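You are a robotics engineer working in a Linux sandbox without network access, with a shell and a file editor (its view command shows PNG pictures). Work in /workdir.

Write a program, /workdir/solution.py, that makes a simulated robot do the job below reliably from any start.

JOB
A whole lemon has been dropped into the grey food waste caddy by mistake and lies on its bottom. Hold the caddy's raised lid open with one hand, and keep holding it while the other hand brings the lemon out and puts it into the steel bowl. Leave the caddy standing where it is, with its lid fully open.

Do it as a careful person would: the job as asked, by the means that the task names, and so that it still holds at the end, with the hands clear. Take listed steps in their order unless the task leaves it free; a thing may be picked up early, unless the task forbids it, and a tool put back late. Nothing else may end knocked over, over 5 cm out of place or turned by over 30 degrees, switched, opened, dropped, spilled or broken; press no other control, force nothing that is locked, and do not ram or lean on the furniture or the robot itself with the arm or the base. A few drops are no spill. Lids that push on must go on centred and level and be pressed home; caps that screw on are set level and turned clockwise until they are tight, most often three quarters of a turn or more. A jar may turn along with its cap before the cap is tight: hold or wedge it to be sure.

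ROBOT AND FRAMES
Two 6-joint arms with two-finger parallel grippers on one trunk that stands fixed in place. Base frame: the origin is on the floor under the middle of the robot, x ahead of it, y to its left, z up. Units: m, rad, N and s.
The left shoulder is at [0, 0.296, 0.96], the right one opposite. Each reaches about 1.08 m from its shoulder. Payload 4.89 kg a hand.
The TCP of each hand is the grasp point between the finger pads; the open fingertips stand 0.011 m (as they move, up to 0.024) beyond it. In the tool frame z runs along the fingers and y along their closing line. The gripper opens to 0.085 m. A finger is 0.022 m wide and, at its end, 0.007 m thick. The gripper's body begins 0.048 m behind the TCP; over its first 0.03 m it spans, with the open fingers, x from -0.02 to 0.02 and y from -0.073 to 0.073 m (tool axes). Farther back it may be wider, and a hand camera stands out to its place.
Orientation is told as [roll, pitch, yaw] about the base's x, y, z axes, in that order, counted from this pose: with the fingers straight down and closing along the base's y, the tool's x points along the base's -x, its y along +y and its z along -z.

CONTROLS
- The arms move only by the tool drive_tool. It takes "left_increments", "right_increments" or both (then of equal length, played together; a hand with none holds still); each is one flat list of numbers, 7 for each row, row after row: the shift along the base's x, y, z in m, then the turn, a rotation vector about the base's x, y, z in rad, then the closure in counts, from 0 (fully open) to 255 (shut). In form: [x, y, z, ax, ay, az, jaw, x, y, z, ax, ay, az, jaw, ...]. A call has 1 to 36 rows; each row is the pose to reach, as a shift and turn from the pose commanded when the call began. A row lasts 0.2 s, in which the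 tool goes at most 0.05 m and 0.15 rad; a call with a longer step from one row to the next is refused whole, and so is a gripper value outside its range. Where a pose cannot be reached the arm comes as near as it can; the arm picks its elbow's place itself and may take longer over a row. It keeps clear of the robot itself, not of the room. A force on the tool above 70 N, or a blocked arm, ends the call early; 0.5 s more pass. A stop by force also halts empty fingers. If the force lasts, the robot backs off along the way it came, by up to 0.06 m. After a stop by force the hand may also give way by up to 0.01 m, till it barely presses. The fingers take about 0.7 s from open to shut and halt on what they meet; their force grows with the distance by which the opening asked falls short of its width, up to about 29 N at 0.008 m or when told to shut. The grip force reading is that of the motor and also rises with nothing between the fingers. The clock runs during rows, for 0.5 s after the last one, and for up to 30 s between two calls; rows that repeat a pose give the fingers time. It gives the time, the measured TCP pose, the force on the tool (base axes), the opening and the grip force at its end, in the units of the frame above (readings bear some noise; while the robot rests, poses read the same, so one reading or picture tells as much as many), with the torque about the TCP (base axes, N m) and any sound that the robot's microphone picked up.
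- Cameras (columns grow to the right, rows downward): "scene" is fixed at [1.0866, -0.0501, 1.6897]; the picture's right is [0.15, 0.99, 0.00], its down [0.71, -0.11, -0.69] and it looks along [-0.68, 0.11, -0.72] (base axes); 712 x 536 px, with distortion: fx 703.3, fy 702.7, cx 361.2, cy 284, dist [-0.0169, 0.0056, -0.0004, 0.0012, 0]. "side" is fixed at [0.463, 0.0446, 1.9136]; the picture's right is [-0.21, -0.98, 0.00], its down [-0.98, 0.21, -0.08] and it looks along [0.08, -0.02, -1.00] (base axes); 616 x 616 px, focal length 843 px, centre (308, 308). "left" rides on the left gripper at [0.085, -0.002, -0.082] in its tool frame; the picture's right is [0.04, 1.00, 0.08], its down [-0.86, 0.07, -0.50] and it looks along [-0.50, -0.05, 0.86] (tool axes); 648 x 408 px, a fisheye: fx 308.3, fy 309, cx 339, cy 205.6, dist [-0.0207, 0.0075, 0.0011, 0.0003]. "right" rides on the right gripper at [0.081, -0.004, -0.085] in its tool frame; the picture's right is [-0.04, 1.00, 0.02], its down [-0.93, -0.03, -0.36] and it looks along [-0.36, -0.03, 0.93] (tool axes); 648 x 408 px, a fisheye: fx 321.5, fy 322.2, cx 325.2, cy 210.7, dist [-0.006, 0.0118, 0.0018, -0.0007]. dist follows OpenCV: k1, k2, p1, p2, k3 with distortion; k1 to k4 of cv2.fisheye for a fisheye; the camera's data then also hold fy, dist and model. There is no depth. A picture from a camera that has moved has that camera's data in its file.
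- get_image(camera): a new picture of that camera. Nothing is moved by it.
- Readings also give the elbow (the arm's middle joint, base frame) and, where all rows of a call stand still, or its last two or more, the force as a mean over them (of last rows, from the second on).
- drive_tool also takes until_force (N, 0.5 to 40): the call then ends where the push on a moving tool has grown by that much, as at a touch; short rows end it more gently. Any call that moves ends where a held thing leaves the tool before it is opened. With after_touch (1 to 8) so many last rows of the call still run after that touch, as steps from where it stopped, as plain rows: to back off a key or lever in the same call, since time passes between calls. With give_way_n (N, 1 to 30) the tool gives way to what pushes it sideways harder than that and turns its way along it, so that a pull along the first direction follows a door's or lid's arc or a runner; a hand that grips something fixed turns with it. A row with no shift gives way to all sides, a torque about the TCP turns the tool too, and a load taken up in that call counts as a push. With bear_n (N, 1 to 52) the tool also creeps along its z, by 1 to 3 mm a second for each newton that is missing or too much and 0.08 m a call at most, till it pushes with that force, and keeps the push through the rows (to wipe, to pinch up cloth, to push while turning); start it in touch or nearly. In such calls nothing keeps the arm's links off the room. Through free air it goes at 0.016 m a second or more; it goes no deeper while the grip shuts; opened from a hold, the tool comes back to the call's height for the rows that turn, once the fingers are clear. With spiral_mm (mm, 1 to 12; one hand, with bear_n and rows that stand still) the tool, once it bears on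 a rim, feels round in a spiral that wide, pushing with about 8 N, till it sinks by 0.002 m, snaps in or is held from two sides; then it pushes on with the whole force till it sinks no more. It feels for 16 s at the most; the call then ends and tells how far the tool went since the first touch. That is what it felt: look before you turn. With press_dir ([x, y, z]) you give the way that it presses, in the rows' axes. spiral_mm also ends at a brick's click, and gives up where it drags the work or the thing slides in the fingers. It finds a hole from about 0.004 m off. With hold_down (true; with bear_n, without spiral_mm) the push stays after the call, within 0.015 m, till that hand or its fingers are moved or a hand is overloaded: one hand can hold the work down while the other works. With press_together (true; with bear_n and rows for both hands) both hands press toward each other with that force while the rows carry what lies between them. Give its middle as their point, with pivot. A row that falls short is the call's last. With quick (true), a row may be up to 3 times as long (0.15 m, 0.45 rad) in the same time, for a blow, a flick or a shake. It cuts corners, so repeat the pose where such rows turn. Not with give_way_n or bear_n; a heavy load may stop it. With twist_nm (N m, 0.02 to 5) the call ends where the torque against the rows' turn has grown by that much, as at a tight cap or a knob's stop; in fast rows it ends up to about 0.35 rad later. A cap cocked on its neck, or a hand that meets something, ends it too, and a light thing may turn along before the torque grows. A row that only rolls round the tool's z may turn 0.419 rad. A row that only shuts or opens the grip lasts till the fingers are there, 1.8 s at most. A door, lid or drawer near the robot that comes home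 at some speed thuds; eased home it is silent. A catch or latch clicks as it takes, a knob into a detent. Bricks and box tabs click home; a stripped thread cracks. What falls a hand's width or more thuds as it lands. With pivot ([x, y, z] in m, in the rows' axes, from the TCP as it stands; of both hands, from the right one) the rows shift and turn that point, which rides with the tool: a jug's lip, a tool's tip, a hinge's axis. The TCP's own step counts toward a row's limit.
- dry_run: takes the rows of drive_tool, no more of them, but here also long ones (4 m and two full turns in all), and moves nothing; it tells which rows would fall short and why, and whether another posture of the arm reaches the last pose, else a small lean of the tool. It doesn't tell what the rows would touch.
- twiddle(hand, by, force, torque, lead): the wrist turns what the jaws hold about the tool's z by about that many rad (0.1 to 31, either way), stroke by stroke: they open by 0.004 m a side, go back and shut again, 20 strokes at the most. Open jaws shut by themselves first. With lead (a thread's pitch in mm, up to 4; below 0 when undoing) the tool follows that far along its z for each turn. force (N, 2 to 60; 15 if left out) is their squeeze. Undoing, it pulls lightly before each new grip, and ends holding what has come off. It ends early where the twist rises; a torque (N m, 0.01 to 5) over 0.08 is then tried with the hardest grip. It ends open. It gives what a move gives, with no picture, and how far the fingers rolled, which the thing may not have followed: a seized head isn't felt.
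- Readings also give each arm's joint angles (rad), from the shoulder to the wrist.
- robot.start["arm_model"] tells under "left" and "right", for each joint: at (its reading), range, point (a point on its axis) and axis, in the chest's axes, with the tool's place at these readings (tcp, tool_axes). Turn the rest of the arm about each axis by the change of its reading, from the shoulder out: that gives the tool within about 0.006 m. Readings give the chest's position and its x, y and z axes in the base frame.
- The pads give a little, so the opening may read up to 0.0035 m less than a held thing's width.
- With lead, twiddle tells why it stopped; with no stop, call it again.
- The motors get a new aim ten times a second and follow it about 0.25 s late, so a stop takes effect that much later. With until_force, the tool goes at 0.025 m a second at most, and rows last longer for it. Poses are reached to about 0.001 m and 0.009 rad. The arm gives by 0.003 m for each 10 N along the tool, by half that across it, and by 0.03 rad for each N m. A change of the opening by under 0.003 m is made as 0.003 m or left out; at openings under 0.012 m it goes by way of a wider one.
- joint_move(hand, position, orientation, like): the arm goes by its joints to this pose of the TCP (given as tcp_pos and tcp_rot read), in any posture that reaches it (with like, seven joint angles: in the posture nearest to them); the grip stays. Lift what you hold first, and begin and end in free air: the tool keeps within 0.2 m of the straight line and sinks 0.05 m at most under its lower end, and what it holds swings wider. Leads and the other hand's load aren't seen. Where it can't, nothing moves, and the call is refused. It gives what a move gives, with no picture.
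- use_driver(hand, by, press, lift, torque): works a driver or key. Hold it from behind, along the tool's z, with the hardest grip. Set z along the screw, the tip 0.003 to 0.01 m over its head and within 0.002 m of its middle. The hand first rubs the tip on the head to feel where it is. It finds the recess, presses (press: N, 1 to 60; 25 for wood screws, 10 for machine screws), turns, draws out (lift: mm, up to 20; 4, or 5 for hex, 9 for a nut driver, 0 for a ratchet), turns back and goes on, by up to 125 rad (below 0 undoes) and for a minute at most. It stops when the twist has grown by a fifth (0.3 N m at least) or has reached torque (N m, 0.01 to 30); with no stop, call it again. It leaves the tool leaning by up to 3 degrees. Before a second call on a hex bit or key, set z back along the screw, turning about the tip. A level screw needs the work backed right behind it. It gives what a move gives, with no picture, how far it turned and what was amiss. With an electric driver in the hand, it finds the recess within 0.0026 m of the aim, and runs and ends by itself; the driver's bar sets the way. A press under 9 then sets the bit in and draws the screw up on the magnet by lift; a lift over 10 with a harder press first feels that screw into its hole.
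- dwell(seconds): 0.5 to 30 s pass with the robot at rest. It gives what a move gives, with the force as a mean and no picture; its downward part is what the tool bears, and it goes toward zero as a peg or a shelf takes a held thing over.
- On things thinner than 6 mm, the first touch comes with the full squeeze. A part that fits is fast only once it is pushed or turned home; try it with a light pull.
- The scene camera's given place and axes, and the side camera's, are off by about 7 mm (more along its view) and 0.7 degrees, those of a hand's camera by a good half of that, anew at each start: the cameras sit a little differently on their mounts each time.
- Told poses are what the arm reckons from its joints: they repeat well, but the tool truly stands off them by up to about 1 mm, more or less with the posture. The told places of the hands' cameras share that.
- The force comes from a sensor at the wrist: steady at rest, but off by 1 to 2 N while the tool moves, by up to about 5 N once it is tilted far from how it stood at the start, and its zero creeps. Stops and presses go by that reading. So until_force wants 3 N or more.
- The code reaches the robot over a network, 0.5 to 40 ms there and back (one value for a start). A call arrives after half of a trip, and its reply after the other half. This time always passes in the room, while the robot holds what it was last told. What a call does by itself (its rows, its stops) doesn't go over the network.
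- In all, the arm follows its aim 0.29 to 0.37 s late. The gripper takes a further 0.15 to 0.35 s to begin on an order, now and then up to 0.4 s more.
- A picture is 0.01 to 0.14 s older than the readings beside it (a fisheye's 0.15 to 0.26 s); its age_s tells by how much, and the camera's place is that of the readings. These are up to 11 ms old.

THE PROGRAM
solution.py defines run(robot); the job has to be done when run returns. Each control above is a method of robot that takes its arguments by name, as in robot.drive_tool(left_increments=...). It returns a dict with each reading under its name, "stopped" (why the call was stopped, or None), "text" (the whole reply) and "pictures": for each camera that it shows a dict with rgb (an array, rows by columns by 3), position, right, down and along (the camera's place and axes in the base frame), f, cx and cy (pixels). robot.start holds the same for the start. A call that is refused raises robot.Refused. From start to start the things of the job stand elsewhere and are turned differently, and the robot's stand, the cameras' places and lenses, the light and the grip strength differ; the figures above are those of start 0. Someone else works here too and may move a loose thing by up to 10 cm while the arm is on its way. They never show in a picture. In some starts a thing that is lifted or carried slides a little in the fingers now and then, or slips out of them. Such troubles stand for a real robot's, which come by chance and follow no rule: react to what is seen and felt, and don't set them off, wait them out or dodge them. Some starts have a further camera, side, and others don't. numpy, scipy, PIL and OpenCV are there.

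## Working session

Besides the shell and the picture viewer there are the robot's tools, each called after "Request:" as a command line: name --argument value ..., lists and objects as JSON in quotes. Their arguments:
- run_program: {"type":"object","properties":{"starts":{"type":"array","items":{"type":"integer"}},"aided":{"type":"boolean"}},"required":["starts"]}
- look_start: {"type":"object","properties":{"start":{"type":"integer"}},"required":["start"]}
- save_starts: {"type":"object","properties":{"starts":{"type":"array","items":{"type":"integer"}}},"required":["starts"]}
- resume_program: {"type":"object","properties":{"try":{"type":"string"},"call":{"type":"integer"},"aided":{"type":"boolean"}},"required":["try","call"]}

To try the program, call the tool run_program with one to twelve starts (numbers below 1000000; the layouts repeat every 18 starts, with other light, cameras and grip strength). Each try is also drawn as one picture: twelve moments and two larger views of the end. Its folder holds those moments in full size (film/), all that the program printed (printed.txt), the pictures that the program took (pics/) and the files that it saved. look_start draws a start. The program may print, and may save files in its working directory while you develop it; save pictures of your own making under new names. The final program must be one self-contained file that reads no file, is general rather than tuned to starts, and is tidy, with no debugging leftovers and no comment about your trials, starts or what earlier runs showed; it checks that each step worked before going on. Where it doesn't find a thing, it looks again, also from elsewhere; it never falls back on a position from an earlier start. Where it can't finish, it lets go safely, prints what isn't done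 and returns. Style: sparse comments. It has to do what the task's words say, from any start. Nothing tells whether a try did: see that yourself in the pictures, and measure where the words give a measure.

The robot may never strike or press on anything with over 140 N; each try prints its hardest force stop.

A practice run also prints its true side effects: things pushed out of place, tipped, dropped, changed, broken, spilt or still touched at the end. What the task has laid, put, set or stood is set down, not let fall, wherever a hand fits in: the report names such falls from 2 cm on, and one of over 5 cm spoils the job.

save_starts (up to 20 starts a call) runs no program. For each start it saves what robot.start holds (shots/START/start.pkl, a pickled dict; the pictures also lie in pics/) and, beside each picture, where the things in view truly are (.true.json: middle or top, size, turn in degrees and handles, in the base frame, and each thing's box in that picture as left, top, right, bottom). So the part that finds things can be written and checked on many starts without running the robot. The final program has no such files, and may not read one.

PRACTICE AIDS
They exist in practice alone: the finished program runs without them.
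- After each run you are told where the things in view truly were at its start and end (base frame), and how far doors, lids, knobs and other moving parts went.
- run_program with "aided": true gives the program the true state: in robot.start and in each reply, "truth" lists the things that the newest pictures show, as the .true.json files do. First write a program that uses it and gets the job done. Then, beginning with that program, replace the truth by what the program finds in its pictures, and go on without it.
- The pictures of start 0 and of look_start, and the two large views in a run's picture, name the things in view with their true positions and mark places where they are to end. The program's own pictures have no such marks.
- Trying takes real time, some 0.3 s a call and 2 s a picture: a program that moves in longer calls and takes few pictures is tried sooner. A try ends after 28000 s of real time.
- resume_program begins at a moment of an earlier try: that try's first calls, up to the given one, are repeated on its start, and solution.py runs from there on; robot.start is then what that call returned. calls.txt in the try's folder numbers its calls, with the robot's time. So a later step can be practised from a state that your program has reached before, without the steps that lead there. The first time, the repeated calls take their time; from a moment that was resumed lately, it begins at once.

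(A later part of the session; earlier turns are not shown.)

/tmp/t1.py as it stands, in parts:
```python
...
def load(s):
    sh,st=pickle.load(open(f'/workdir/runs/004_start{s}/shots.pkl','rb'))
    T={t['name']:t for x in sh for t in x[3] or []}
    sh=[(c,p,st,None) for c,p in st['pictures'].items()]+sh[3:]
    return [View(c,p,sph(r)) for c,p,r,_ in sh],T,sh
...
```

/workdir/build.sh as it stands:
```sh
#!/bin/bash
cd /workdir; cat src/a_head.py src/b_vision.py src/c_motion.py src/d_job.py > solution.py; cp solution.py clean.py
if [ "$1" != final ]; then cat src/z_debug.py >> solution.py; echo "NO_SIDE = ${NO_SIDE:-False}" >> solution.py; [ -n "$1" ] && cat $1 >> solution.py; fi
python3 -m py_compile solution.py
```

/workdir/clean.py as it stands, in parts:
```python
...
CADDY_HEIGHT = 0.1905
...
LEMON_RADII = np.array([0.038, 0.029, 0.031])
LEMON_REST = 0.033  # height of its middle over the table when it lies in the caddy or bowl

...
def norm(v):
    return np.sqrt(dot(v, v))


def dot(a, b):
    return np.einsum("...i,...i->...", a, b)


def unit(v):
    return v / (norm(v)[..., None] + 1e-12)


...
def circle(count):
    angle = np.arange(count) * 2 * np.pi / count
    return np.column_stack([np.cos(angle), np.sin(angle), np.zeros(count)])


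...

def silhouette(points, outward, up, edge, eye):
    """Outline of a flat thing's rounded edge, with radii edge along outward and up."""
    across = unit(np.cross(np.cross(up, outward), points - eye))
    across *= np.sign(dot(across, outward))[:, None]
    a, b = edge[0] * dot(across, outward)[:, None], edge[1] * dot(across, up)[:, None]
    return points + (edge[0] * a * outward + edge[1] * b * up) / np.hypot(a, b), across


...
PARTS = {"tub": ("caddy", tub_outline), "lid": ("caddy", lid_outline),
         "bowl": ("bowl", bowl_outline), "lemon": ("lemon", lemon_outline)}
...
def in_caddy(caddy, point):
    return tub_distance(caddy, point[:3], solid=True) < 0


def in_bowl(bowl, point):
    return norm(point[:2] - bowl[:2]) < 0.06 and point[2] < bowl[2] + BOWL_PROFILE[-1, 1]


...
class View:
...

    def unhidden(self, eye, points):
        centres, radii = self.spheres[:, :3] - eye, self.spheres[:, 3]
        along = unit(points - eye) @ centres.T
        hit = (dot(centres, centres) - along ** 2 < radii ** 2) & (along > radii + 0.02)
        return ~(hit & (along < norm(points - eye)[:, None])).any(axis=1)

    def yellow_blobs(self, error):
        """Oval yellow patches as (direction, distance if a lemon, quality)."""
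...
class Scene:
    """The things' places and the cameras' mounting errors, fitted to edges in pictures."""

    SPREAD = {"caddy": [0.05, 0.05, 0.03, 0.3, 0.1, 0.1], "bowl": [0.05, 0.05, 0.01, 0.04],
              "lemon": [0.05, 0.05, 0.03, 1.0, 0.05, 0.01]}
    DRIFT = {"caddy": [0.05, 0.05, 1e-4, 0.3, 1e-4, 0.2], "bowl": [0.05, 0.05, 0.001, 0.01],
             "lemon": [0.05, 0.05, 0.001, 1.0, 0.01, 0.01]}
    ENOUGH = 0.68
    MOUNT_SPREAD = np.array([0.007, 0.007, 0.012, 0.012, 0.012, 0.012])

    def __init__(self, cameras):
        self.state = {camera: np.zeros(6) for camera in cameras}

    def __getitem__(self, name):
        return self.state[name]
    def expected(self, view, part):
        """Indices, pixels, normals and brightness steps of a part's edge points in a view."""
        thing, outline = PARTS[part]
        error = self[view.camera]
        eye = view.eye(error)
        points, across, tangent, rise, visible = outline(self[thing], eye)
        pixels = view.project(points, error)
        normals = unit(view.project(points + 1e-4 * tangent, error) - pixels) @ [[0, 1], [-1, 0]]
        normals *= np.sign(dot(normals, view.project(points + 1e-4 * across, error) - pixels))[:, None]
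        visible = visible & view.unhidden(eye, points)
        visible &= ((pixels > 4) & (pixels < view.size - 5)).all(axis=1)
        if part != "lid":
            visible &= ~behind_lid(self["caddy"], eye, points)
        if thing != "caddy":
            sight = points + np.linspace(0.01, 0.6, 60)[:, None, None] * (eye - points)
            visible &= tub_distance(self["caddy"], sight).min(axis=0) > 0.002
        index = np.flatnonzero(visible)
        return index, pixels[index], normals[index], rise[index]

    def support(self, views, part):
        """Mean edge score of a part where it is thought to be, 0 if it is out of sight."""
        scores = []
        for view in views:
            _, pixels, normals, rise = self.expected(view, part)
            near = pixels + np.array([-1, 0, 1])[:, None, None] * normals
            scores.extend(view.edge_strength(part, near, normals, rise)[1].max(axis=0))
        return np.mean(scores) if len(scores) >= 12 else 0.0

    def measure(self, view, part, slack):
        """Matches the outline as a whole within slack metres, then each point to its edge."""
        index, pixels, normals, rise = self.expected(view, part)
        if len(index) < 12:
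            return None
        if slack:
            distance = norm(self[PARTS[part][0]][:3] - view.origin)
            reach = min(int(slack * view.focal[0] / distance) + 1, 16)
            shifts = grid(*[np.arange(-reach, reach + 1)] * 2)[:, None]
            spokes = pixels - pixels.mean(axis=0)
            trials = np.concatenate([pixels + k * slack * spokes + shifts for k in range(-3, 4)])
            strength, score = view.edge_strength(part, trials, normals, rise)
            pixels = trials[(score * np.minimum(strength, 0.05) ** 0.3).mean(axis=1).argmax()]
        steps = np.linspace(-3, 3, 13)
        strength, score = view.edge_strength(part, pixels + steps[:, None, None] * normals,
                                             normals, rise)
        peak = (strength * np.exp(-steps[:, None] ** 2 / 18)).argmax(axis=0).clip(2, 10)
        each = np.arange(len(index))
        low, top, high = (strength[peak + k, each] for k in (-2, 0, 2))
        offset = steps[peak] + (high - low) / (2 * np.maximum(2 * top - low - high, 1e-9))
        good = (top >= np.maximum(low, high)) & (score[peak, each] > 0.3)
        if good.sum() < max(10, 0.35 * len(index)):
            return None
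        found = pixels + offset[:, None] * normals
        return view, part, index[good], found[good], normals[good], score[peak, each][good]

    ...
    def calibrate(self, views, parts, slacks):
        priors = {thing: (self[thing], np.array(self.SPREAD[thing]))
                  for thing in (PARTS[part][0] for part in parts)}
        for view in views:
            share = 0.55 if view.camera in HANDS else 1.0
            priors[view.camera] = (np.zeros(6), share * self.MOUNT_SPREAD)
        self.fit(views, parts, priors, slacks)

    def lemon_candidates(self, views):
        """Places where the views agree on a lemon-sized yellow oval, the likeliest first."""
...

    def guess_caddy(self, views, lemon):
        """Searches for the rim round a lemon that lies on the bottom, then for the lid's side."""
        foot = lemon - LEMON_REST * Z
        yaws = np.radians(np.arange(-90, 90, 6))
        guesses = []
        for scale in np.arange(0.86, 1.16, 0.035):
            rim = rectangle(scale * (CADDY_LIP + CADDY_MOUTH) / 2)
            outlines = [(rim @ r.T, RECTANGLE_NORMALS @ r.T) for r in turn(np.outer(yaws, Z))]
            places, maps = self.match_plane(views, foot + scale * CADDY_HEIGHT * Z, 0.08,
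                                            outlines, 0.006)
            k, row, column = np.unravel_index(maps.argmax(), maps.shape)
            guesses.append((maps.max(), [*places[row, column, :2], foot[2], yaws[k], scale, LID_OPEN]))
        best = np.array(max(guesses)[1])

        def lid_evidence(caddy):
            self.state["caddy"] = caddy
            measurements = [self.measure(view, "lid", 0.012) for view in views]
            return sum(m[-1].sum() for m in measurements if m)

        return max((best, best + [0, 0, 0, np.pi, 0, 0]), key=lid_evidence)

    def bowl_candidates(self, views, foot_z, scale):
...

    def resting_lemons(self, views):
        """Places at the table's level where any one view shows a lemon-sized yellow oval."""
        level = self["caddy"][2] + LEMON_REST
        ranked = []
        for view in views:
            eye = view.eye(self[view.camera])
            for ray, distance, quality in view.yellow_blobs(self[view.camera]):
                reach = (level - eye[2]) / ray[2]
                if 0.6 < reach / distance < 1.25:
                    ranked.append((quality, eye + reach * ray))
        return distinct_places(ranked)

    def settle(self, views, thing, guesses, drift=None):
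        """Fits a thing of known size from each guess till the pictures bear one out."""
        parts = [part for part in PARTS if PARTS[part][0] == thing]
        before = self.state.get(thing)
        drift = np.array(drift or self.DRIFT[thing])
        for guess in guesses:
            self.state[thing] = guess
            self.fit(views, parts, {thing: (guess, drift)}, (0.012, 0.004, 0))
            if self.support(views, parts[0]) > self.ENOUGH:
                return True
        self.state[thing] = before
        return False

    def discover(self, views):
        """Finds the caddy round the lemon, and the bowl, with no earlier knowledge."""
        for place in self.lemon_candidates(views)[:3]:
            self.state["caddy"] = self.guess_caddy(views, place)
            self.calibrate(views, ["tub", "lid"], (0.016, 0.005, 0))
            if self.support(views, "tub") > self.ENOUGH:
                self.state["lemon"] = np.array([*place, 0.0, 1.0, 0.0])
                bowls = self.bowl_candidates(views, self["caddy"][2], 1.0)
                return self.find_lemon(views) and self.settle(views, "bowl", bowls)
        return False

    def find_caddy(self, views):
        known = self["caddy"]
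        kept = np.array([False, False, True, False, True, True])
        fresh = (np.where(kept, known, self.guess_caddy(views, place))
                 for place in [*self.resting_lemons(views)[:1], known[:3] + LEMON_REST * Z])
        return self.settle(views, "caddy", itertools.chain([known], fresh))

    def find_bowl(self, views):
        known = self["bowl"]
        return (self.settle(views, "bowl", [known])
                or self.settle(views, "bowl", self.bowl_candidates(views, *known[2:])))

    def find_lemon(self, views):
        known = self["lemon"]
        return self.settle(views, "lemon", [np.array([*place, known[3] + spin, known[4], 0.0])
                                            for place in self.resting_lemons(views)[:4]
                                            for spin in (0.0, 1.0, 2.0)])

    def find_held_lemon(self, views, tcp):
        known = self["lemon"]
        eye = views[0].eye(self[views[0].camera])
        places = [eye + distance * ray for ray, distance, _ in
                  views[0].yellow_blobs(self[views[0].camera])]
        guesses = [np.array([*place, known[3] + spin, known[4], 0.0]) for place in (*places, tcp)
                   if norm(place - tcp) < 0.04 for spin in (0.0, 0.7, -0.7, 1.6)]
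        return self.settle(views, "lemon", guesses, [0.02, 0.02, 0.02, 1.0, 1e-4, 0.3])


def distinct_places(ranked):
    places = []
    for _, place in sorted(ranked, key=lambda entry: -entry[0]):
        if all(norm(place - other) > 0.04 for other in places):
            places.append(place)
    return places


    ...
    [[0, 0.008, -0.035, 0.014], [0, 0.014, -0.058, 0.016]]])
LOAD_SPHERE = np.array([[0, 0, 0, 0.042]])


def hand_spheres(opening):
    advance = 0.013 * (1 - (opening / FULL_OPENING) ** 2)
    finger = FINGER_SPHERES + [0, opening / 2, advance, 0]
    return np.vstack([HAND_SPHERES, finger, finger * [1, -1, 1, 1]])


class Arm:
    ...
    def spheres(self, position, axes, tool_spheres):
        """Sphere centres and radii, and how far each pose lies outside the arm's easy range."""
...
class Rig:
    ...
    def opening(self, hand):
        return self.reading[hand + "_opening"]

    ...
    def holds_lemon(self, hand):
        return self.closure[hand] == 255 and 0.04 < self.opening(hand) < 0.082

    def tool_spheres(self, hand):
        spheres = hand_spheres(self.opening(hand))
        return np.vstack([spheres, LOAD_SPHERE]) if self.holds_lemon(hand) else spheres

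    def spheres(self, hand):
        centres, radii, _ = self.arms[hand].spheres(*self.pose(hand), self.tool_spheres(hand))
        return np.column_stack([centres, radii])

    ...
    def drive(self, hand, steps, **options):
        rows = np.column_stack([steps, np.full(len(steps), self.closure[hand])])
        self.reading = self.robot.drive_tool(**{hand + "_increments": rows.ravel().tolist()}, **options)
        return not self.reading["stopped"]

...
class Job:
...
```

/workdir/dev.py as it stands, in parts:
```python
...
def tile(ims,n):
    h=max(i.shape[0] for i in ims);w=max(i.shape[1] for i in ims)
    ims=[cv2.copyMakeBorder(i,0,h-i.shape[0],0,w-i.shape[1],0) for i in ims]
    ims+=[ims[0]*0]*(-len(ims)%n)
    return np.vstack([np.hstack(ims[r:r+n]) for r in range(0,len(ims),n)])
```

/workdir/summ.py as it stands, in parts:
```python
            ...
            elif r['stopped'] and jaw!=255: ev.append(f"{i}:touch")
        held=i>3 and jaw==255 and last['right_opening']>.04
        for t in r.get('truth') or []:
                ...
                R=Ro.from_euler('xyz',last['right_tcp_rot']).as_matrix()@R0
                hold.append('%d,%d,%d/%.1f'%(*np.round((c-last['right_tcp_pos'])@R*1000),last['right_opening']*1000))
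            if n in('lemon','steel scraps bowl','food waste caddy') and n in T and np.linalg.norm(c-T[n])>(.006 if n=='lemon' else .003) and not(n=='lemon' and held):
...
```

```bash
cd /workdir && cat pics.py; cat dev.py; python3 pics.py runs/006_start5 29 31 33 45; grep -n "settle" runs/006_start{0,1,2,3,4}/log.txt | grep lemon | cut -c1-200
```

```text
import sys,glob
from dev import *
def pics(run,idx,n=3,sz=(540,340)):
    L=pickle.load(open(glob.glob(f'/workdir/runs/{run}/log.pkl')[0],'rb'));ims=[]
    for i,(nm,k,r) in enumerate(L):
        if nm=='get_image' and (not idx or i in idx):
            m=cv2.resize(r['pictures'][k['camera']]['rgb'][...,::-1],sz,interpolation=cv2.INTER_AREA);cv2.putText(m,f"{i} {k['camera']}",(5,20),0,.6,(0,0,255),2);ims.append(m)
    return ims
if __name__=='__main__': cv2.imwrite('/tmp/a.jpg',tile(pics(sys.argv[1],list(map(int,sys.argv[2:]))),3))
import pickle,cv2,numpy as np
from scipy.spatial.transform import Rotation as Ro
R0=np.diag([-1.,1,-1])
def project(p,P):
    P=np.asarray(P,float); q=(P-p['position'])@np.array([p['right'],p['down'],p['along']]).T
    x,y,z=q[...,0],q[...,1],q[...,2]; k=p.get('dist')
    if p.get('model')=='fisheye':
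        r=np.hypot(x,y)+1e-12; t=np.arctan2(r,z); t2=t*t
        d=t*(1+t2*(k[0]+t2*(k[1]+t2*(k[2]+t2*k[3]))))/r; u,v=x*d,y*d
    else:
        u,v=x/z,y/z
        if k is not None:
            r2=u*u+v*v; g=1+r2*(k[0]+r2*(k[1]+r2*k[4]))
            u,v=u*g+2*k[2]*u*v+k[3]*(r2+2*u*u),v*g+k[2]*(r2+2*v*v)+2*k[3]*u*v
    return np.stack([p['f']*u+p['cx'],p.get('fy',p['f'])*v+p['cy']],-1)
def rect(p,o,a,b,ra,rb,res=.0005,gamma=.6,grid=.02):
    A=np.arange(ra[0],ra[1],res);B=np.arange(rb[0],rb[1],res)
    P=np.array(o)+A[None,:,None]*np.array(a)+B[:,None,None]*np.array(b)
    uv=project(p,P).astype(np.float32)
    im=cv2.remap(p['rgb'][...,::-1].copy(),uv[...,0],uv[...,1],cv2.INTER_CUBIC)
    im=(255*(im/255.)**gamma).astype(np.uint8); o2=im.copy()
    for g in np.arange(-.5,.5,grid):
        i=int(round((g-ra[0])/res));j=int(round((g-rb[0])/res))
        cv2.line(o2,(i,0),(i,9999),(0,0,255),1);cv2.line(o2,(0,j),(9999,j),(0,0,255),1)
    im=cv2.addWeighted(im,.75,o2,.25,0)
    for g in np.arange(-.5,.5,grid):
        i=int(round((g-ra[0])/res));j=int(round((g-rb[0])/res))
        cv2.putText(im,str(round(g*1000)),(i-8,10),0,.35,(0,255,255));cv2.putText(im,str(round(g*1000)),(0,j+3),0,.35,(0,255,255))
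    return im
def tile(ims,n):
    h=max(i.shape[0] for i in ims);w=max(i.shape[1] for i in ims)
    ims=[cv2.copyMakeBorder(i,0,h-i.shape[0],0,w-i.shape[1],0) for i in ims]
    ims+=[ims[0]*0]*(-len(ims)%n)
    return np.vstack([np.hstack(ims[r:r+n]) for r in range(0,len(ims),n)])
runs/006_start0/log.txt:8:  settle 0.1s -> True lemon [0.6394, -0.174, 0.8696, 1.5658, 1.0008, 0.0007] scene:0.87 right:0.97 left:0.00 side:0.91 left:0.00 right:0.96
runs/006_start0/log.txt:38:  settle 0.0s -> True lemon [0.6398, -0.1696, 0.8718, 1.588, 0.999, 0.0001] right:0.95
runs/006_start0/log.txt:41:  settle 0.0s -> True lemon [0.6392, -0.169, 0.8717, 1.6427, 0.9967, 0.0003] right:0.91
runs/006_start0/log.txt:44:  settle 0.0s -> True lemon [0.6392, -0.1694, 0.8712, 1.7225, 0.99, 0.0004] right:0.78
runs/006_start1/log.txt:8:  settle 0.1s -> True lemon [0.5966, -0.184, 0.8824, 1.5701, 1.0025, 0.0005] scene:0.96 right:0.94 left:0.00 side:0.93 left:0.00 right:0.95
runs/006_start1/log.txt:39:  settle 0.0s -> True lemon [0.5844, -0.1875, 0.882, 1.5951, 0.9984, 0.0002] right:0.89
runs/006_start1/log.txt:43:  settle 0.1s -> True lemon [0.5843, -0.1879, 0.8821, 1.5872, 1.0005, 0.0003] left:0.72 right:0.89
runs/006_start1/log.txt:49:  settle 0.0s -> True lemon [0.5845, -0.1869, 0.882, 1.6068, 1.004, 0.0002] right:0.89
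runs/006_start1/log.txt:52:  settle 0.0s -> True lemon [0.5843, -0.187, 0.882, 1.5605, 1.0055, 0.0002] right:0.81
runs/006_start1/log.txt:54:  settle 0.1s -> False lemon [0.5843, -0.187, 0.882, 1.5605, 1.0055, 0.0002] right:0.41
runs/006_start1/log.txt:57:  settle 0.1s -> True lemon [0.5848, -0.1873, 0.882, 1.5884, 1.0067, 0.0002] left:0.72 right:0.89
runs/006_start1/log.txt:62:  settle 0.0s -> True lemon [0.5847, -0.1869, 0.8819, 1.6019, 1.0086, 0.0001] right:0.89
runs/006_start1/log.txt:65:  settle 0.0s -> True lemon [0.5846, -0.1864, 0.8816, 1.6074, 1.005, -0.0001] right:0.82
runs/006_start1/log.txt:68:  settle 0.0s -> True lemon [0.584, -0.1858, 0.8809, 1.5789, 0.9969, -0.0005] right:0.68
runs/006_start2/log.txt:8:  settle 0.1s -> True lemon [0.6791, -0.1658, 0.8738, 1.5505, 1.0022, 0.0004] scene:0.89 right:0.00 left:0.00 side:0.84 left:0.00 right:0.91
runs/006_start2/log.txt:40:  settle 0.0s -> True lemon [0.6748, -0.1627, 0.874, 1.511, 1.0004, 0.0001] right:0.87
runs/006_start2/log.txt:45:  settle 0.0s -> True lemon [0.6748, -0.1624, 0.874, 1.519, 1.0016, 0.0002] right:0.75
runs/006_start2/log.txt:47:  settle 0.1s -> False lemon [0.6748, -0.1624, 0.874, 1.519, 1.0016, 0.0002] right:0.59
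runs/006_start2/log.txt:54:  settle 0.0s -> True lemon [0.6752, -0.1616, 0.8741, 1.5335, 1.0051, 0.0004] left:0.92 right:0.87
runs/006_start2/log.txt:59:  settle 0.0s -> True lemon [0.675, -0.161, 0.874, 1.5281, 1.0065, 0.0001] right:0.87
runs/006_start2/log.txt:64:  settle 0.0s -> True lemon [0.6752, -0.1613, 0.8739, 1.5235, 1.0065, 0.0001] right:0.75
runs/006_start2/log.txt:66:  settle 0.1s -> False lemon [0.6752, -0.1613, 0.8739, 1.5235, 1.0065, 0.0001] right:0.57
runs/006_start2/log.txt:72:  settle 0.0s -> True lemon [0.6748, -0.1596, 0.8742, 1.5537, 1.0107, 0.0004] left:0.92 right:0.87
runs/006_start2/log.txt:78:  settle 0.0s -> True lemon [0.6745, -0.1589, 0.874, 1.5664, 1.0138, 0.0002] right:0.88
runs/006_start2/log.txt:80:  settle 0.0s -> True lemon [0.6749, -0.1588, 0.874, 1.5479, 1.0153, 0.0002] right:0.79
runs/006_start2/log.txt:83:  settle 0.1s -> False lemon [0.6749, -0.1588, 0.874, 1.5479, 1.0153, 0.0002] right:0.60
runs/006_start2/log.txt:87:  settle 0.0s -> True lemon [0.6744, -0.1575, 0.8741, 1.5755, 1.0175, 0.0004] left:0.93 right:0.88
runs/006_start2/log.txt:93:  settle 0.0s -> True lemon [0.6741, -0.1566, 0.874, 1.5741, 1.0194, 0.0002] right:0.88
runs/006_start2/log.txt:96:  settle 0.0s -> True lemon [0.6628, -0.162, 0.8736, 1.5657, 1.0142, -0.0003] right:0.84
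runs/006_start2/log.txt:99:  settle 0.0s -> True lemon [0.6626, -0.162, 0.874, 1.5563, 1.014, 0.0001] left:0.93 right:0.89
runs/006_start2/log.txt:104:  settle 0.0s -> True lemon [0.6624, -0.1616, 0.874, 1.5615, 1.0147, 0.0001] right:0.88
runs/006_start2/log.txt:108:  settle 0.0s -> True lemon [0.6625, -0.1604, 0.8738, 1.5634, 1.0126, -0.0001] right:0.84
runs/006_start2/log.txt:110:  settle 0.0s -> True lemon [0.662, -0.1592, 0.8734, 1.5922, 1.0083, -0.0001] right:0.71
runs/006_start3/log.txt:8:  settle 0.1s -> True lemon [0.6926, -0.1259, 0.8804, 1.6294, 1.0027, 0.0005] scene:0.91 right:0.00 left:0.00 side:0.94 left:0.00 right:0.95
runs/006_start3/log.txt:37:  settle 0.0s -> True lemon [0.6932, -0.1233, 0.878, 1.6642, 1.0073, 0.0001] right:0.90
runs/006_start3/log.txt:42:  settle 0.0s -> True lemon [0.6933, -0.1231, 0.878, 1.651, 1.0083, 0.0001] right:0.81
runs/006_start3/log.txt:45:  settle 0.0s -> True lemon [0.683, -0.1287, 0.8772, 1.6469, 1.0023, -0.0001] right:0.73
runs/006_start3/log.txt:48:  settle 0.0s -> True lemon [0.6828, -0.1293, 0.8782, 1.6914, 1.0076, 0.0003] left:0.51 right:0.91
runs/006_start3/log.txt:54:  settle 0.0s -> True lemon [0.6825, -0.1292, 0.878, 1.6943, 1.0106, 0.0002] right:0.91
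runs/006_start3/log.txt:57:  settle 0.0s -> True lemon [0.6825, -0.1281, 0.878, 1.7166, 1.0115, 0.0003] right:0.86
runs/006_start3/log.txt:60:  settle 0.0s -> True lemon [0.6827, -0.1276, 0.8776, 1.6979, 1.0085, -0.0001] right:0.75
runs/006_start4/log.txt:8:  settle 0.1s -> True lemon [0.6263, -0.0877, 0.8687, 1.6332, 1.0056, 0.0005] scene:0.96 right:0.94 left:0.00 side:0.92 left:0.00 right:0.95
runs/006_start4/log.txt:38:  settle 0.0s -> True lemon [0.6242, -0.0873, 0.8661, 1.7044, 1.0048, 0.0002] right:0.91
runs/006_start4/log.txt:41:  settle 0.0s -> True lemon [0.6239, -0.0869, 0.8661, 1.706, 1.0055, 0.0002] right:0.81
runs/006_start4/log.txt:44:  settle 0.1s -> False lemon [0.6239, -0.0869, 0.8661, 1.706, 1.0055, 0.0002] right:0.63
runs/006_start4/log.txt:50:  settle 0.0s -> True lemon [0.6242, -0.0871, 0.8662, 1.6719, 1.0073, 0.0003] left:0.95 right:0.90
runs/006_start4/log.txt:56:  settle 0.0s -> True lemon [0.6236, -0.0859, 0.8661, 1.7292, 1.0091, 0.0001] right:0.90
runs/006_start4/log.txt:61:  settle 0.0s -> True lemon [0.6229, -0.0853, 0.8662, 1.7303, 1.0115, 0.0004] right:0.81
runs/006_start4/log.txt:65:  settle 0.1s -> False lemon [0.6229, -0.0853, 0.8662, 1.7303, 1.0115, 0.0004] right:0.08
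runs/006_start4/log.txt:68:  settle 0.0s -> True lemon [0.6148, -0.0898, 0.8663, 1.7068, 1.0122, 0.0002] left:0.95 right:0.89
runs/006_start4/log.txt:75:  settle 0.0s -> True lemon [0.6139, -0.0891, 0.8661, 1.7288, 1.0133, 0.0001] right:0.90
runs/006_start4/log.txt:77:  settle 0.0s -> True lemon [0.6141, -0.0882, 0.8656, 1.7126, 1.0065, -0.0004] right:0.82
runs/006_start4/log.txt:80:  settle 0.1s -> True lemon [0.6137, -0.0879, 0.8652, 1.7115, 0.998, -0.0007] right:0.69Traceback (most recent call last):
  File "/workdir/pics.py", line 9, in <module>
    if __name__=='__main__': cv2.imwrite('/tmp/a.jpg',tile(pics(sys.argv[1],list(map(int,sys.argv[2:]))),3))
                                                           ~~~~^^^^^^^^^^^^^^^^^^^^^^^^^^^^^^^^^^^^^^^^^
  File "/workdir/pics.py", line 4, in pics
    L=pickle.load(open(glob.glob(f'/workdir/runs/{run}/log.pkl')[0],'rb'));ims=[]
                       ~~~~~~~~~~~~~~~~~~~~~~~~~~~~~~~~~~~~~~~~~^^^
IndexError: list index out of range
```

View /tmp/a.jpg

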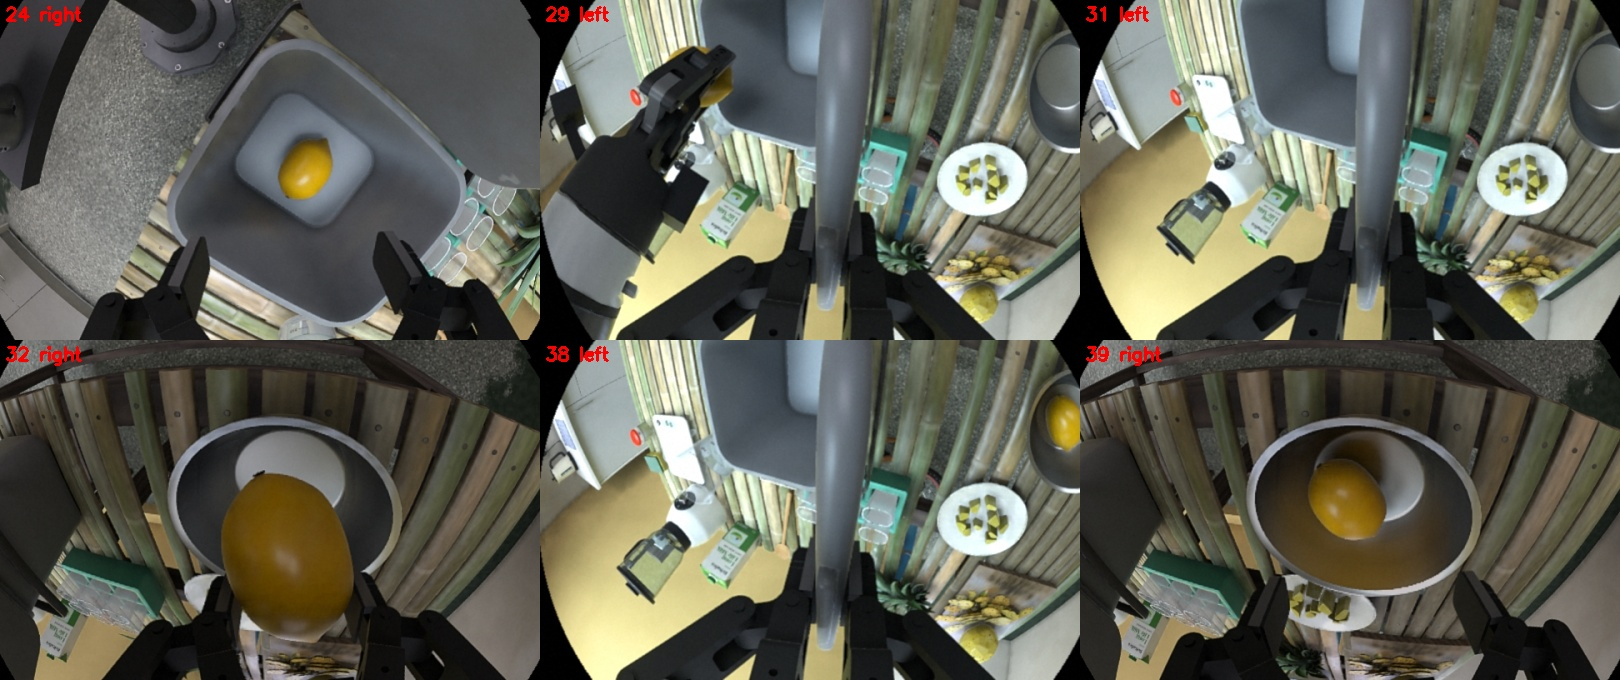

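```bash
cd /workdir && cat > /tmp/c1.py <<'E'
import sys; sys.path.insert(0,'/workdir')
from dev import *
import clean as S
ims=[]
for s in range(6):
    L=pickle.load(open(f'/workdir/runs/006_start{s}/log.pkl','rb'))
    got=0;held=0
    for i,(nm,k,r) in enumerate(L):
        if nm in('drive_tool','start'): last=r
        if nm=='get_image' and k['camera']=='right':
            if (last['right_tcp_pos'][2]<.9 and not got) or (last['right_opening']<.07 and not held):
                if last['right_opening']<.07: held=1
                got=1
                m=r['pictures']['right']['rgb'][...,::-1].copy();cv2.putText(m,f"{s}:{i}",(5,20),0,.6,(0,0,255),2);ims.append(cv2.resize(m,(486,306)))
cv2.imwrite('/tmp/a.jpg',tile(ims,4))
E
python3 /tmp/c1.py
```

```text
(no output)
```

View /tmp/a.jpg

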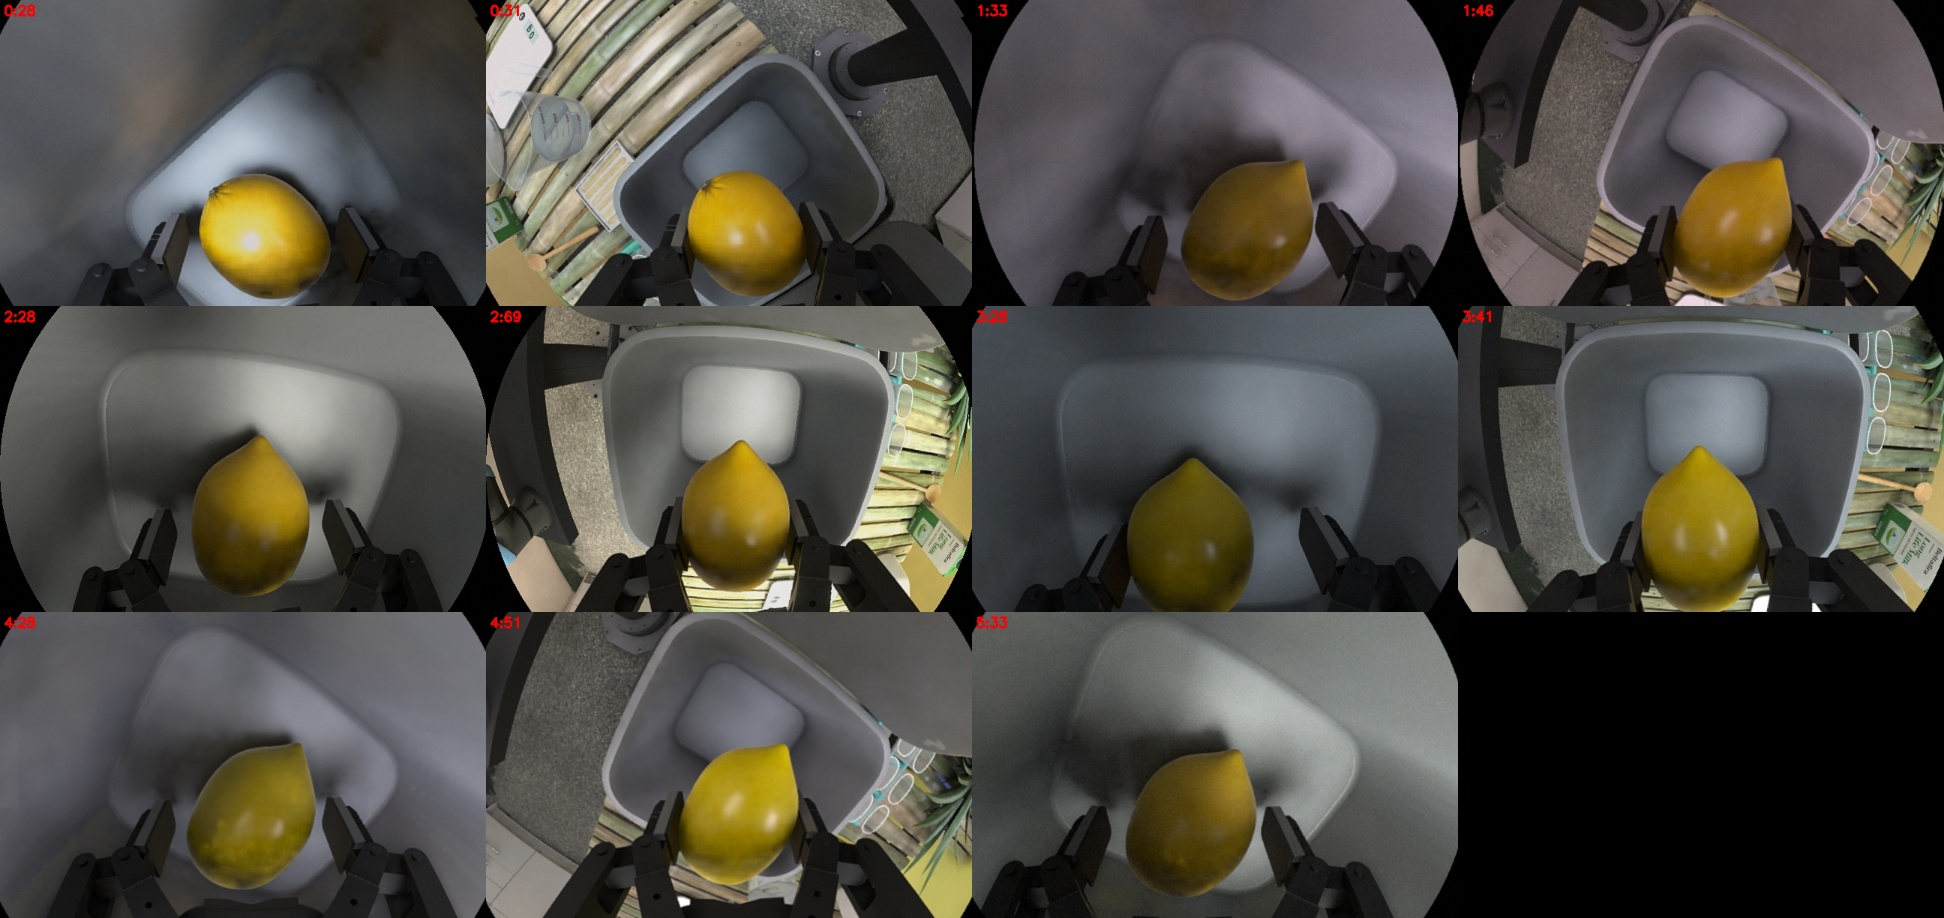

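```bash
cd /workdir && python3 - <<'E'
import re
p='src/b_vision.py'; s=open(p).read()
def rep(a,b):
    global s
    assert s.count(a)==1,(s.count(a),a); s=s.replace(a,b)
rep('''    def unhidden(self, eye, points):
        centres, radii = self.spheres[:, :3] - eye, self.spheres[:, 3]
        along = unit(points - eye) @ centres.T
        hit = (dot(centres, centres) - along ** 2 < radii ** 2) & (along > radii + 0.02)
        return ~(hit & (along < norm(points - eye)[:, None])).any(axis=1)

''','')
rep('''        visible = visible & view.unhidden(eye, points)
        visible &= ((pixels > 4) & (pixels < view.size - 5)).all(axis=1)
''','''        visible = visible & ~behind_spheres(view.spheres, eye, points)
        visible &= ((pixels > 4) & (pixels < view.size - 5)).all(axis=1)
        if part != "lemon":
            visible &= ~behind_spheres(LEMON_SPHERE + [*self["lemon"][:3], 0], eye, points)
''')
rep('''    def support(self, views, part):''','''    def in_pixels(self, view, part, length):
        return length * view.focal[0] / norm(self[PARTS[part][0]][:3] - view.origin)

    def leeway(self, view, part):
        """By how many pixels a true outline may depart from the modelled one."""
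        return max(1, round(self.in_pixels(view, part, LEMON_ROUGHNESS))) if part == "lemon" else 1

    def support(self, views, part):''')
rep('''            near = pixels + np.array([-1, 0, 1])[:, None, None] * normals
''','''            leeway = self.leeway(view, part)
            near = pixels + np.arange(-leeway, leeway + 1)[:, None, None] * normals
''')
rep('''            distance = norm(self[PARTS[part][0]][:3] - view.origin)
            reach = min(int(slack * view.focal[0] / distance) + 1, 16)
''','''            reach = min(int(self.in_pixels(view, part, slack)) + 1, 16)
''')
rep('''        steps = np.linspace(-3, 3, 13)
''','''        leeway = self.leeway(view, part)
        steps = np.arange(-6 * leeway, 6 * leeway + 1) / 2
''')
rep('''        peak = (strength * np.exp(-steps[:, None] ** 2 / 18)).argmax(axis=0).clip(2, 10)
''','''        nearness = np.exp(-(steps[:, None] / leeway) ** 2 / 18)
        peak = (strength * nearness).argmax(axis=0).clip(2, len(steps) - 3)
''')
rep('''        return view, part, index[good], found[good], normals[good], score[peak, each][good]''',
'''        return view, part, *(a[good] for a in (index, found, normals / leeway, score[peak, each]))''')
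a=s.index('    def resting_lemons'); b=s.index('    def settle')
s=s[:a]+'''    def resting_lemons(self, view):
        """Places at the table's level where a view shows a lemon-sized yellow oval."""
        eye = view.eye(self[view.camera])
        drop = self["caddy"][2] + LEMON_REST - eye[2]
        return [eye + drop / ray[2] * ray for ray, distance, _ in view.yellow_blobs(self[view.camera])
                if 0.6 < drop / ray[2] / distance < 1.4]

'''+s[b:]
a=s.index('    def discover'); b=s.index('def distinct_places')
s=s[:a]+'''    def discover(self, views):
        """Finds the caddy round the lemon, and the bowl, with no earlier knowledge."""
        for place in self.lemon_candidates(views)[:3]:
            self.state["lemon"] = np.array([*place, 0.0, 1.0, 0.0])
            self.state["caddy"] = self.guess_caddy(views, place)
            self.calibrate(views, ["tub", "lid"], (0.016, 0.005, 0))
            if self.support(views, "tub") > self.ENOUGH:
                bowls = self.bowl_candidates(views, self["caddy"][2], 1.0)
                return self.settle_lemon(views, [place]) and self.settle(views, "bowl", bowls)
        return False

    def note_lookalikes(self, views):
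        self.lookalikes = [place for view in views for place in self.resting_lemons(view)
                           if not in_caddy(self["caddy"], place)]

    def find_caddy(self, views):
        known = self["caddy"]
        kept = np.array([False, False, True, False, True, True])
        fresh = (np.where(kept, known, self.guess_caddy(views, known[:3] + LEMON_REST * Z, reach))
                 for reach in (0.04, 0.13))
        return self.settle(views, "caddy", itertools.chain([known], fresh))

    def find_bowl(self, views):
        known = self["bowl"]
        return (self.settle(views, "bowl", [known])
                or self.settle(views, "bowl", self.bowl_candidates(views, *known[2:])))

    def settle_lemon(self, views, places, drift=None):
        yaw, scale = self["lemon"][3:5]
        return self.settle(views, "lemon", [np.array([*place, yaw + spin, scale, 0.0])
                                            for place in places for spin in (0.0, 1.0, 2.0)], drift)

    def find_lemon(self, views):
        for view in views:
            places = [place for place in self.resting_lemons(view)
                      if in_caddy(self["caddy"], place) or in_bowl(self["bowl"], place)
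                      or all(norm(place - other) > 0.05 for other in self.lookalikes)]
            if self.settle_lemon([view], places[:4]):
                return True
        return False

    def find_held_lemon(self, view, tcp):
        eye = view.eye(self[view.camera])
        places = [eye + distance * ray for ray, distance, _ in view.yellow_blobs(self[view.camera])]
        return self.settle_lemon([view], [p for p in (*places, tcp) if norm(p - tcp) < 0.04],
                                 self.DRIFT["held lemon"])


'''+s[b:]
rep('''    def guess_caddy(self, views, lemon):''','''    def guess_caddy(self, views, lemon, reach=0.08):''')
rep('''foot + scale * CADDY_HEIGHT * Z, 0.08,''','''foot + scale * CADDY_HEIGHT * Z, reach,''')
rep('''             "lemon": [0.05, 0.05, 0.001, 1.0, 0.01, 0.01]}''','''             "lemon": [0.05, 0.05, 0.001, 1.0, 1e-4, 0.01],
             "held lemon": [0.02, 0.02, 0.02, 1.0, 1e-4, 0.3]}''')
rep('''        self.state = {camera: np.zeros(6) for camera in cameras}
''','''        self.state = {camera: np.zeros(6) for camera in cameras}
        self.lookalikes = []
''')
open(p,'w').write(s)

p='src/a_head.py'; s=open(p).read()
rep('''LEMON_REST =''','''LEMON_SPHERE = np.array([[0.0, 0.0, 0.0, 0.042]])
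LEMON_ROUGHNESS = 0.0025
LEMON_REST =''')
rep('''def silhouette(''','''def behind_spheres(spheres, eye, points):
    centres, radii = spheres[:, :3] - eye, spheres[:, 3]
    along = unit(points - eye) @ centres.T
    hit = (dot(centres, centres) - along ** 2 < radii ** 2) & (along > radii + 0.02)
    return (hit & (along < norm(points - eye)[:, None])).any(axis=1)


def silhouette(''')
open(p,'w').write(s)
p='src/c_motion.py'; s=open(p).read()
rep('''LOAD_SPHERE = np.array([[0, 0, 0, 0.042]])
''','')
rep('LOAD_SPHERE','LEMON_SPHERE')
rep('''self.arms[hand].spheres(*self.pose(hand), self.tool_spheres(hand))''','''self.arms[hand].spheres(*self.pose(hand), hand_spheres(self.opening(hand)))''')
open(p,'w').write(s)
E
./build.sh
cat > replay.py <<'E'
import sys,glob,time; sys.path.insert(0,'/workdir')
from dev import *
import clean as S
class Fake:
    def __init__(s,start): s.start=start
def load(d):
    """yields scene calibrated as in the run, and later views with truth"""
    L=pickle.load(open(f'/workdir/runs/{d}/log.pkl','rb'))
    job=S.Job(Fake(L[0][2]));rig,sc=job.rig,job.scene;out=[];T={};views=list(job.views);n0=len(views)
    for i,(nm,k,r) in enumerate(L):
        for t in r.get('truth') or []: T[t['name']]=t
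        if nm=='drive_tool':
            rig.reading=r
            for h in S.HANDS:
                if h+'_increments' in k: rig.closure[h]=k[h+'_increments'][-1]
        if nm=='get_image':
            v=rig.view(k['camera'],r['pictures'][k['camera']]);v.rgb=r['pictures'][k['camera']]['rgb']
            if len(views)<n0+7:
                views.append(v)
                if len(views)==n0+2: assert sc.discover(views)
                if len(views)==n0+7: sc.calibrate(views,list(S.PARTS),(.012,.004,0)); sc.note_lookalikes(views)
            else: out.append((i,v,dict(T),rig.pose('right'),rig.holds_lemon('right'),rig.reading))
    return job,out
def draw(sc,v,parts):
    m=v.rgb[...,::-1].copy()
    for p in parts:
        for x,y in sc.expected(v,p)[1]: cv2.circle(m,(int(x),int(y)),1,(0,0,255),-1)
    return m
E
cat > /tmp/c2.py <<'E'
import sys; sys.path.insert(0,'/workdir')
from replay import *
for d in ['005_start0']+[f'006_start{s}' for s in range(6)]:
    job,out=load(d);sc=job.scene;print(d,'scale',sc['lemon'][4].round(3),'look',len(sc.lookalikes));n=0;row=[]
    for i,v,T,pose,held,_ in out:
        if v.camera!='right' or (n>5 and not held and d[2]=='6'): continue
        n+=1
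        ok=sc.find_held_lemon(v,pose[0]) if held else sc.find_lemon([v])
        row.append(f"{i}{'H' if held else ''} z{pose[0][2]:.2f} {'ok' if ok else 'NO'} {sc.support([v],'lemon'):.2f} {np.round((sc['lemon'][:3]-T['lemon']['centre'])*1000).astype(int).tolist()} {(np.degrees(sc['lemon'][3])-T['lemon']['yaw']+90)%180-90:.0f}".replace(', ',','))
    print('  ',' | '.join(row))
E
python3 /tmp/c2.py
```

```text
005_start0 scale 1.001 look 1
   19 z1.12 ok 0.95 [0,-4,1] 2 | 24 z1.08 ok 0.92 [0,-4,2] 4 | 32H z0.99 ok 0.73 [-5,-1,-2] -11 | 39 z0.98 ok 0.80 [-3,-1,0] 3 | 44 z1.20 ok 0.72 [-4,-5,0] -13
006_start0 scale 1.001 look 1
   19 z1.12 ok 0.95 [0,-4,1] 2 | 24 z1.08 ok 0.95 [0,-3,1] 3 | 26 z0.93 ok 0.93 [-1,-4,1] 6 | 28 z0.87 ok 0.86 [-1,-4,1] 13 | 31H z1.08 ok 0.92 [1,-1,-6] -5
006_start1 scale 0.996 look 4
   19 z1.14 ok 0.93 [1,-4,1] 2 | 24 z1.10 ok 0.90 [1,-2,1] -4 | 27 z1.10 ok 0.90 [1,-2,1] -5 | 29 z1.10 ok 0.90 [2,-2,1] -4 | 31 z0.94 ok 0.84 [2,-2,1] -6 | 33 z0.88 ok 0.74 [0,0,1] -3 | 46H z1.09 ok 0.80 [2,-2,-4] 1
006_start2 scale 1.002 look 5
   19 z1.15 ok 0.92 [1,-4,-1] 2 | 24 z1.11 ok 0.89 [1,-4,-1] 1 | 26 z0.93 ok 0.84 [0,-4,-1] 2 | 28 z0.87 ok 0.76 [1,-2,-1] 3 | 32 z1.11 ok 0.89 [1,-5,-1] 1 | 34 z1.11 ok 0.88 [1,-4,-1] 1 | 69H z1.11 ok 0.79 [2,-3,-4] -2
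006_start3 scale 1.01 look 2
   19 z1.16 ok 0.95 [1,-4,0] 2 | 24 z1.11 ok 0.92 [1,-4,-1] 1 | 26 z0.93 ok 0.88 [1,-4,0] 2 | 28 z0.88 ok 0.80 [2,-1,-1] -5 | 32 z1.11 ok 0.92 [2,-2,-1] -5 | 34 z1.11 ok 0.92 [1,-3,-1] -4 | 41H z1.11 ok 0.80 [2,-4,-6] -2
006_start4 scale 1.001 look 4
   19 z1.12 ok 0.94 [0,-5,0] 1 | 24 z1.08 ok 0.91 [0,-5,0] 2 | 26 z0.92 ok 0.84 [0,-4,0] 3 | 28 z0.87 ok 0.73 [-1,-4,0] 4 | 32 z1.08 ok 0.91 [0,-5,0] 3 | 34 z1.08 ok 0.91 [1,-5,0] 2 | 51H z1.08 ok 0.82 [1,-2,-3] -3
006_start5 scale 0.991 look 11
   19 z1.15 ok 0.93 [-2,-4,0] 2 | 24 z1.10 ok 0.89 [-1,-4,-1] -3 | 27 z1.10 ok 0.89 [-1,-4,-1] -3 | 29 z1.10 ok 0.89 [-1,-3,-1] -3 | 31 z0.93 ok 0.82 [-1,-2,-1] -3 | 33 z0.88 ok 0.72 [-1,-1,-1] -5
```

```bash
cd /workdir && cat /tmp/t3.py | head -50; nproc; cat show.py | head -20
```

```text
import sys,time,pickle;sys.path.insert(0,'/workdir')
from clean import *
from show import truth
np.set_printoptions(precision=3,suppress=True,linewidth=170)
eul=lambda R:np.round(Rotation.from_matrix(R@FINGERS_DOWN).as_euler('xyz',degrees=True))
class Rb: pass
def setup(s):
    T=truth(s);rb=Rb();rb.start=pickle.load(open(f'/workdir/shots/{s}/start.pkl','rb'));J=Job(rb)
    L=T['food waste caddy lid'];b=T['steel scraps bowl'];l=T['lemon'];z=b['foot_top_z'][0]
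    J.scene.state.update(caddy=np.array([*l['centre'][:2],z,-np.arcsin(L['axis'][1]),(L['pivot'][2]-z)/.191,LID_OPEN]),bowl=np.array([*b['centre'][:2],z,1]),lemon=np.array([*l['centre'],np.radians(l['yaw']),1])-[0,.0035,0,0,0])
    c,r,st=J.rig.arms['left'].spheres(*J.lid_grip()[1],hand_spheres(.012))
    return J,Planner(J.rig.arms['right'],J.scene,np.column_stack([c,r]))
if __name__=='__main__':
  for s in range(18):
    J,P=setup(s);t=time.time()
    if s==0: print(J.rig.spheres('right')[8],J.rig.spheres('left')[8])
    hi,lo,room=P.pick(J.scene['lemon']);t1=time.time()
    h2,l2,r2=P.place(hi,lo[1].T@turn(J.scene['lemon'][3]*Z)@X);t2=time.time()
    sp=np.vstack([hand_spheres(.06),LOAD_SPHERE]);path=[hi]+P.route(hi,h2,sp)
    r3=min(P.clearance(blend(a,b,np.linspace(0,1,30)),sp,True).min() for a,b in zip(path,path[1:]))
    print(s,'s%.2f'%P.caddy[4],eul(lo[1]),(hi[0]-lo[0])[:2],'%.4f'%room,'|',eul(l2[1]),(l2[0]-P.bowl[:3])[:2],'%.4f'%r2,'|',*[p-P.caddy[:3] for p,a in path[1:-1]],'%.3f'%r3,'t %.1f %.1f %.1f'%(t1-t,t2-t1,time.time()-t2))
2
import json,glob,sys,pickle,numpy as np
def truth(s):
    T={}
    for f in glob.glob(f'/workdir/shots/{s}/pics/*.true.json'):
        for t in json.load(open(f))['things']: T[t['name']]=t
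    return T
if __name__=='__main__':
  for s in map(int,sys.argv[1:]):
    T=truth(s); d=pickle.load(open(f'shots/{s}/start.pkl','rb'))
    L=T['food waste caddy lid'];H=T['food waste caddy handle'];l=T['lemon'];b=T['steel scraps bowl']
    print(s,len(T),len(d['pictures']),'piv',L['pivot'],L['axis'][1],L['now'],'h',np.round(np.subtract(L['handles'][0],L['pivot']),3),'hp',np.round(np.subtract(H['pivot'],L['pivot']),3),H['now'],'lem',np.round(np.subtract(l['centre'],H['pivot']),3),l['size'],l['yaw'],'bowl',b['centre'],b['size'],b['foot_top_z'])
```

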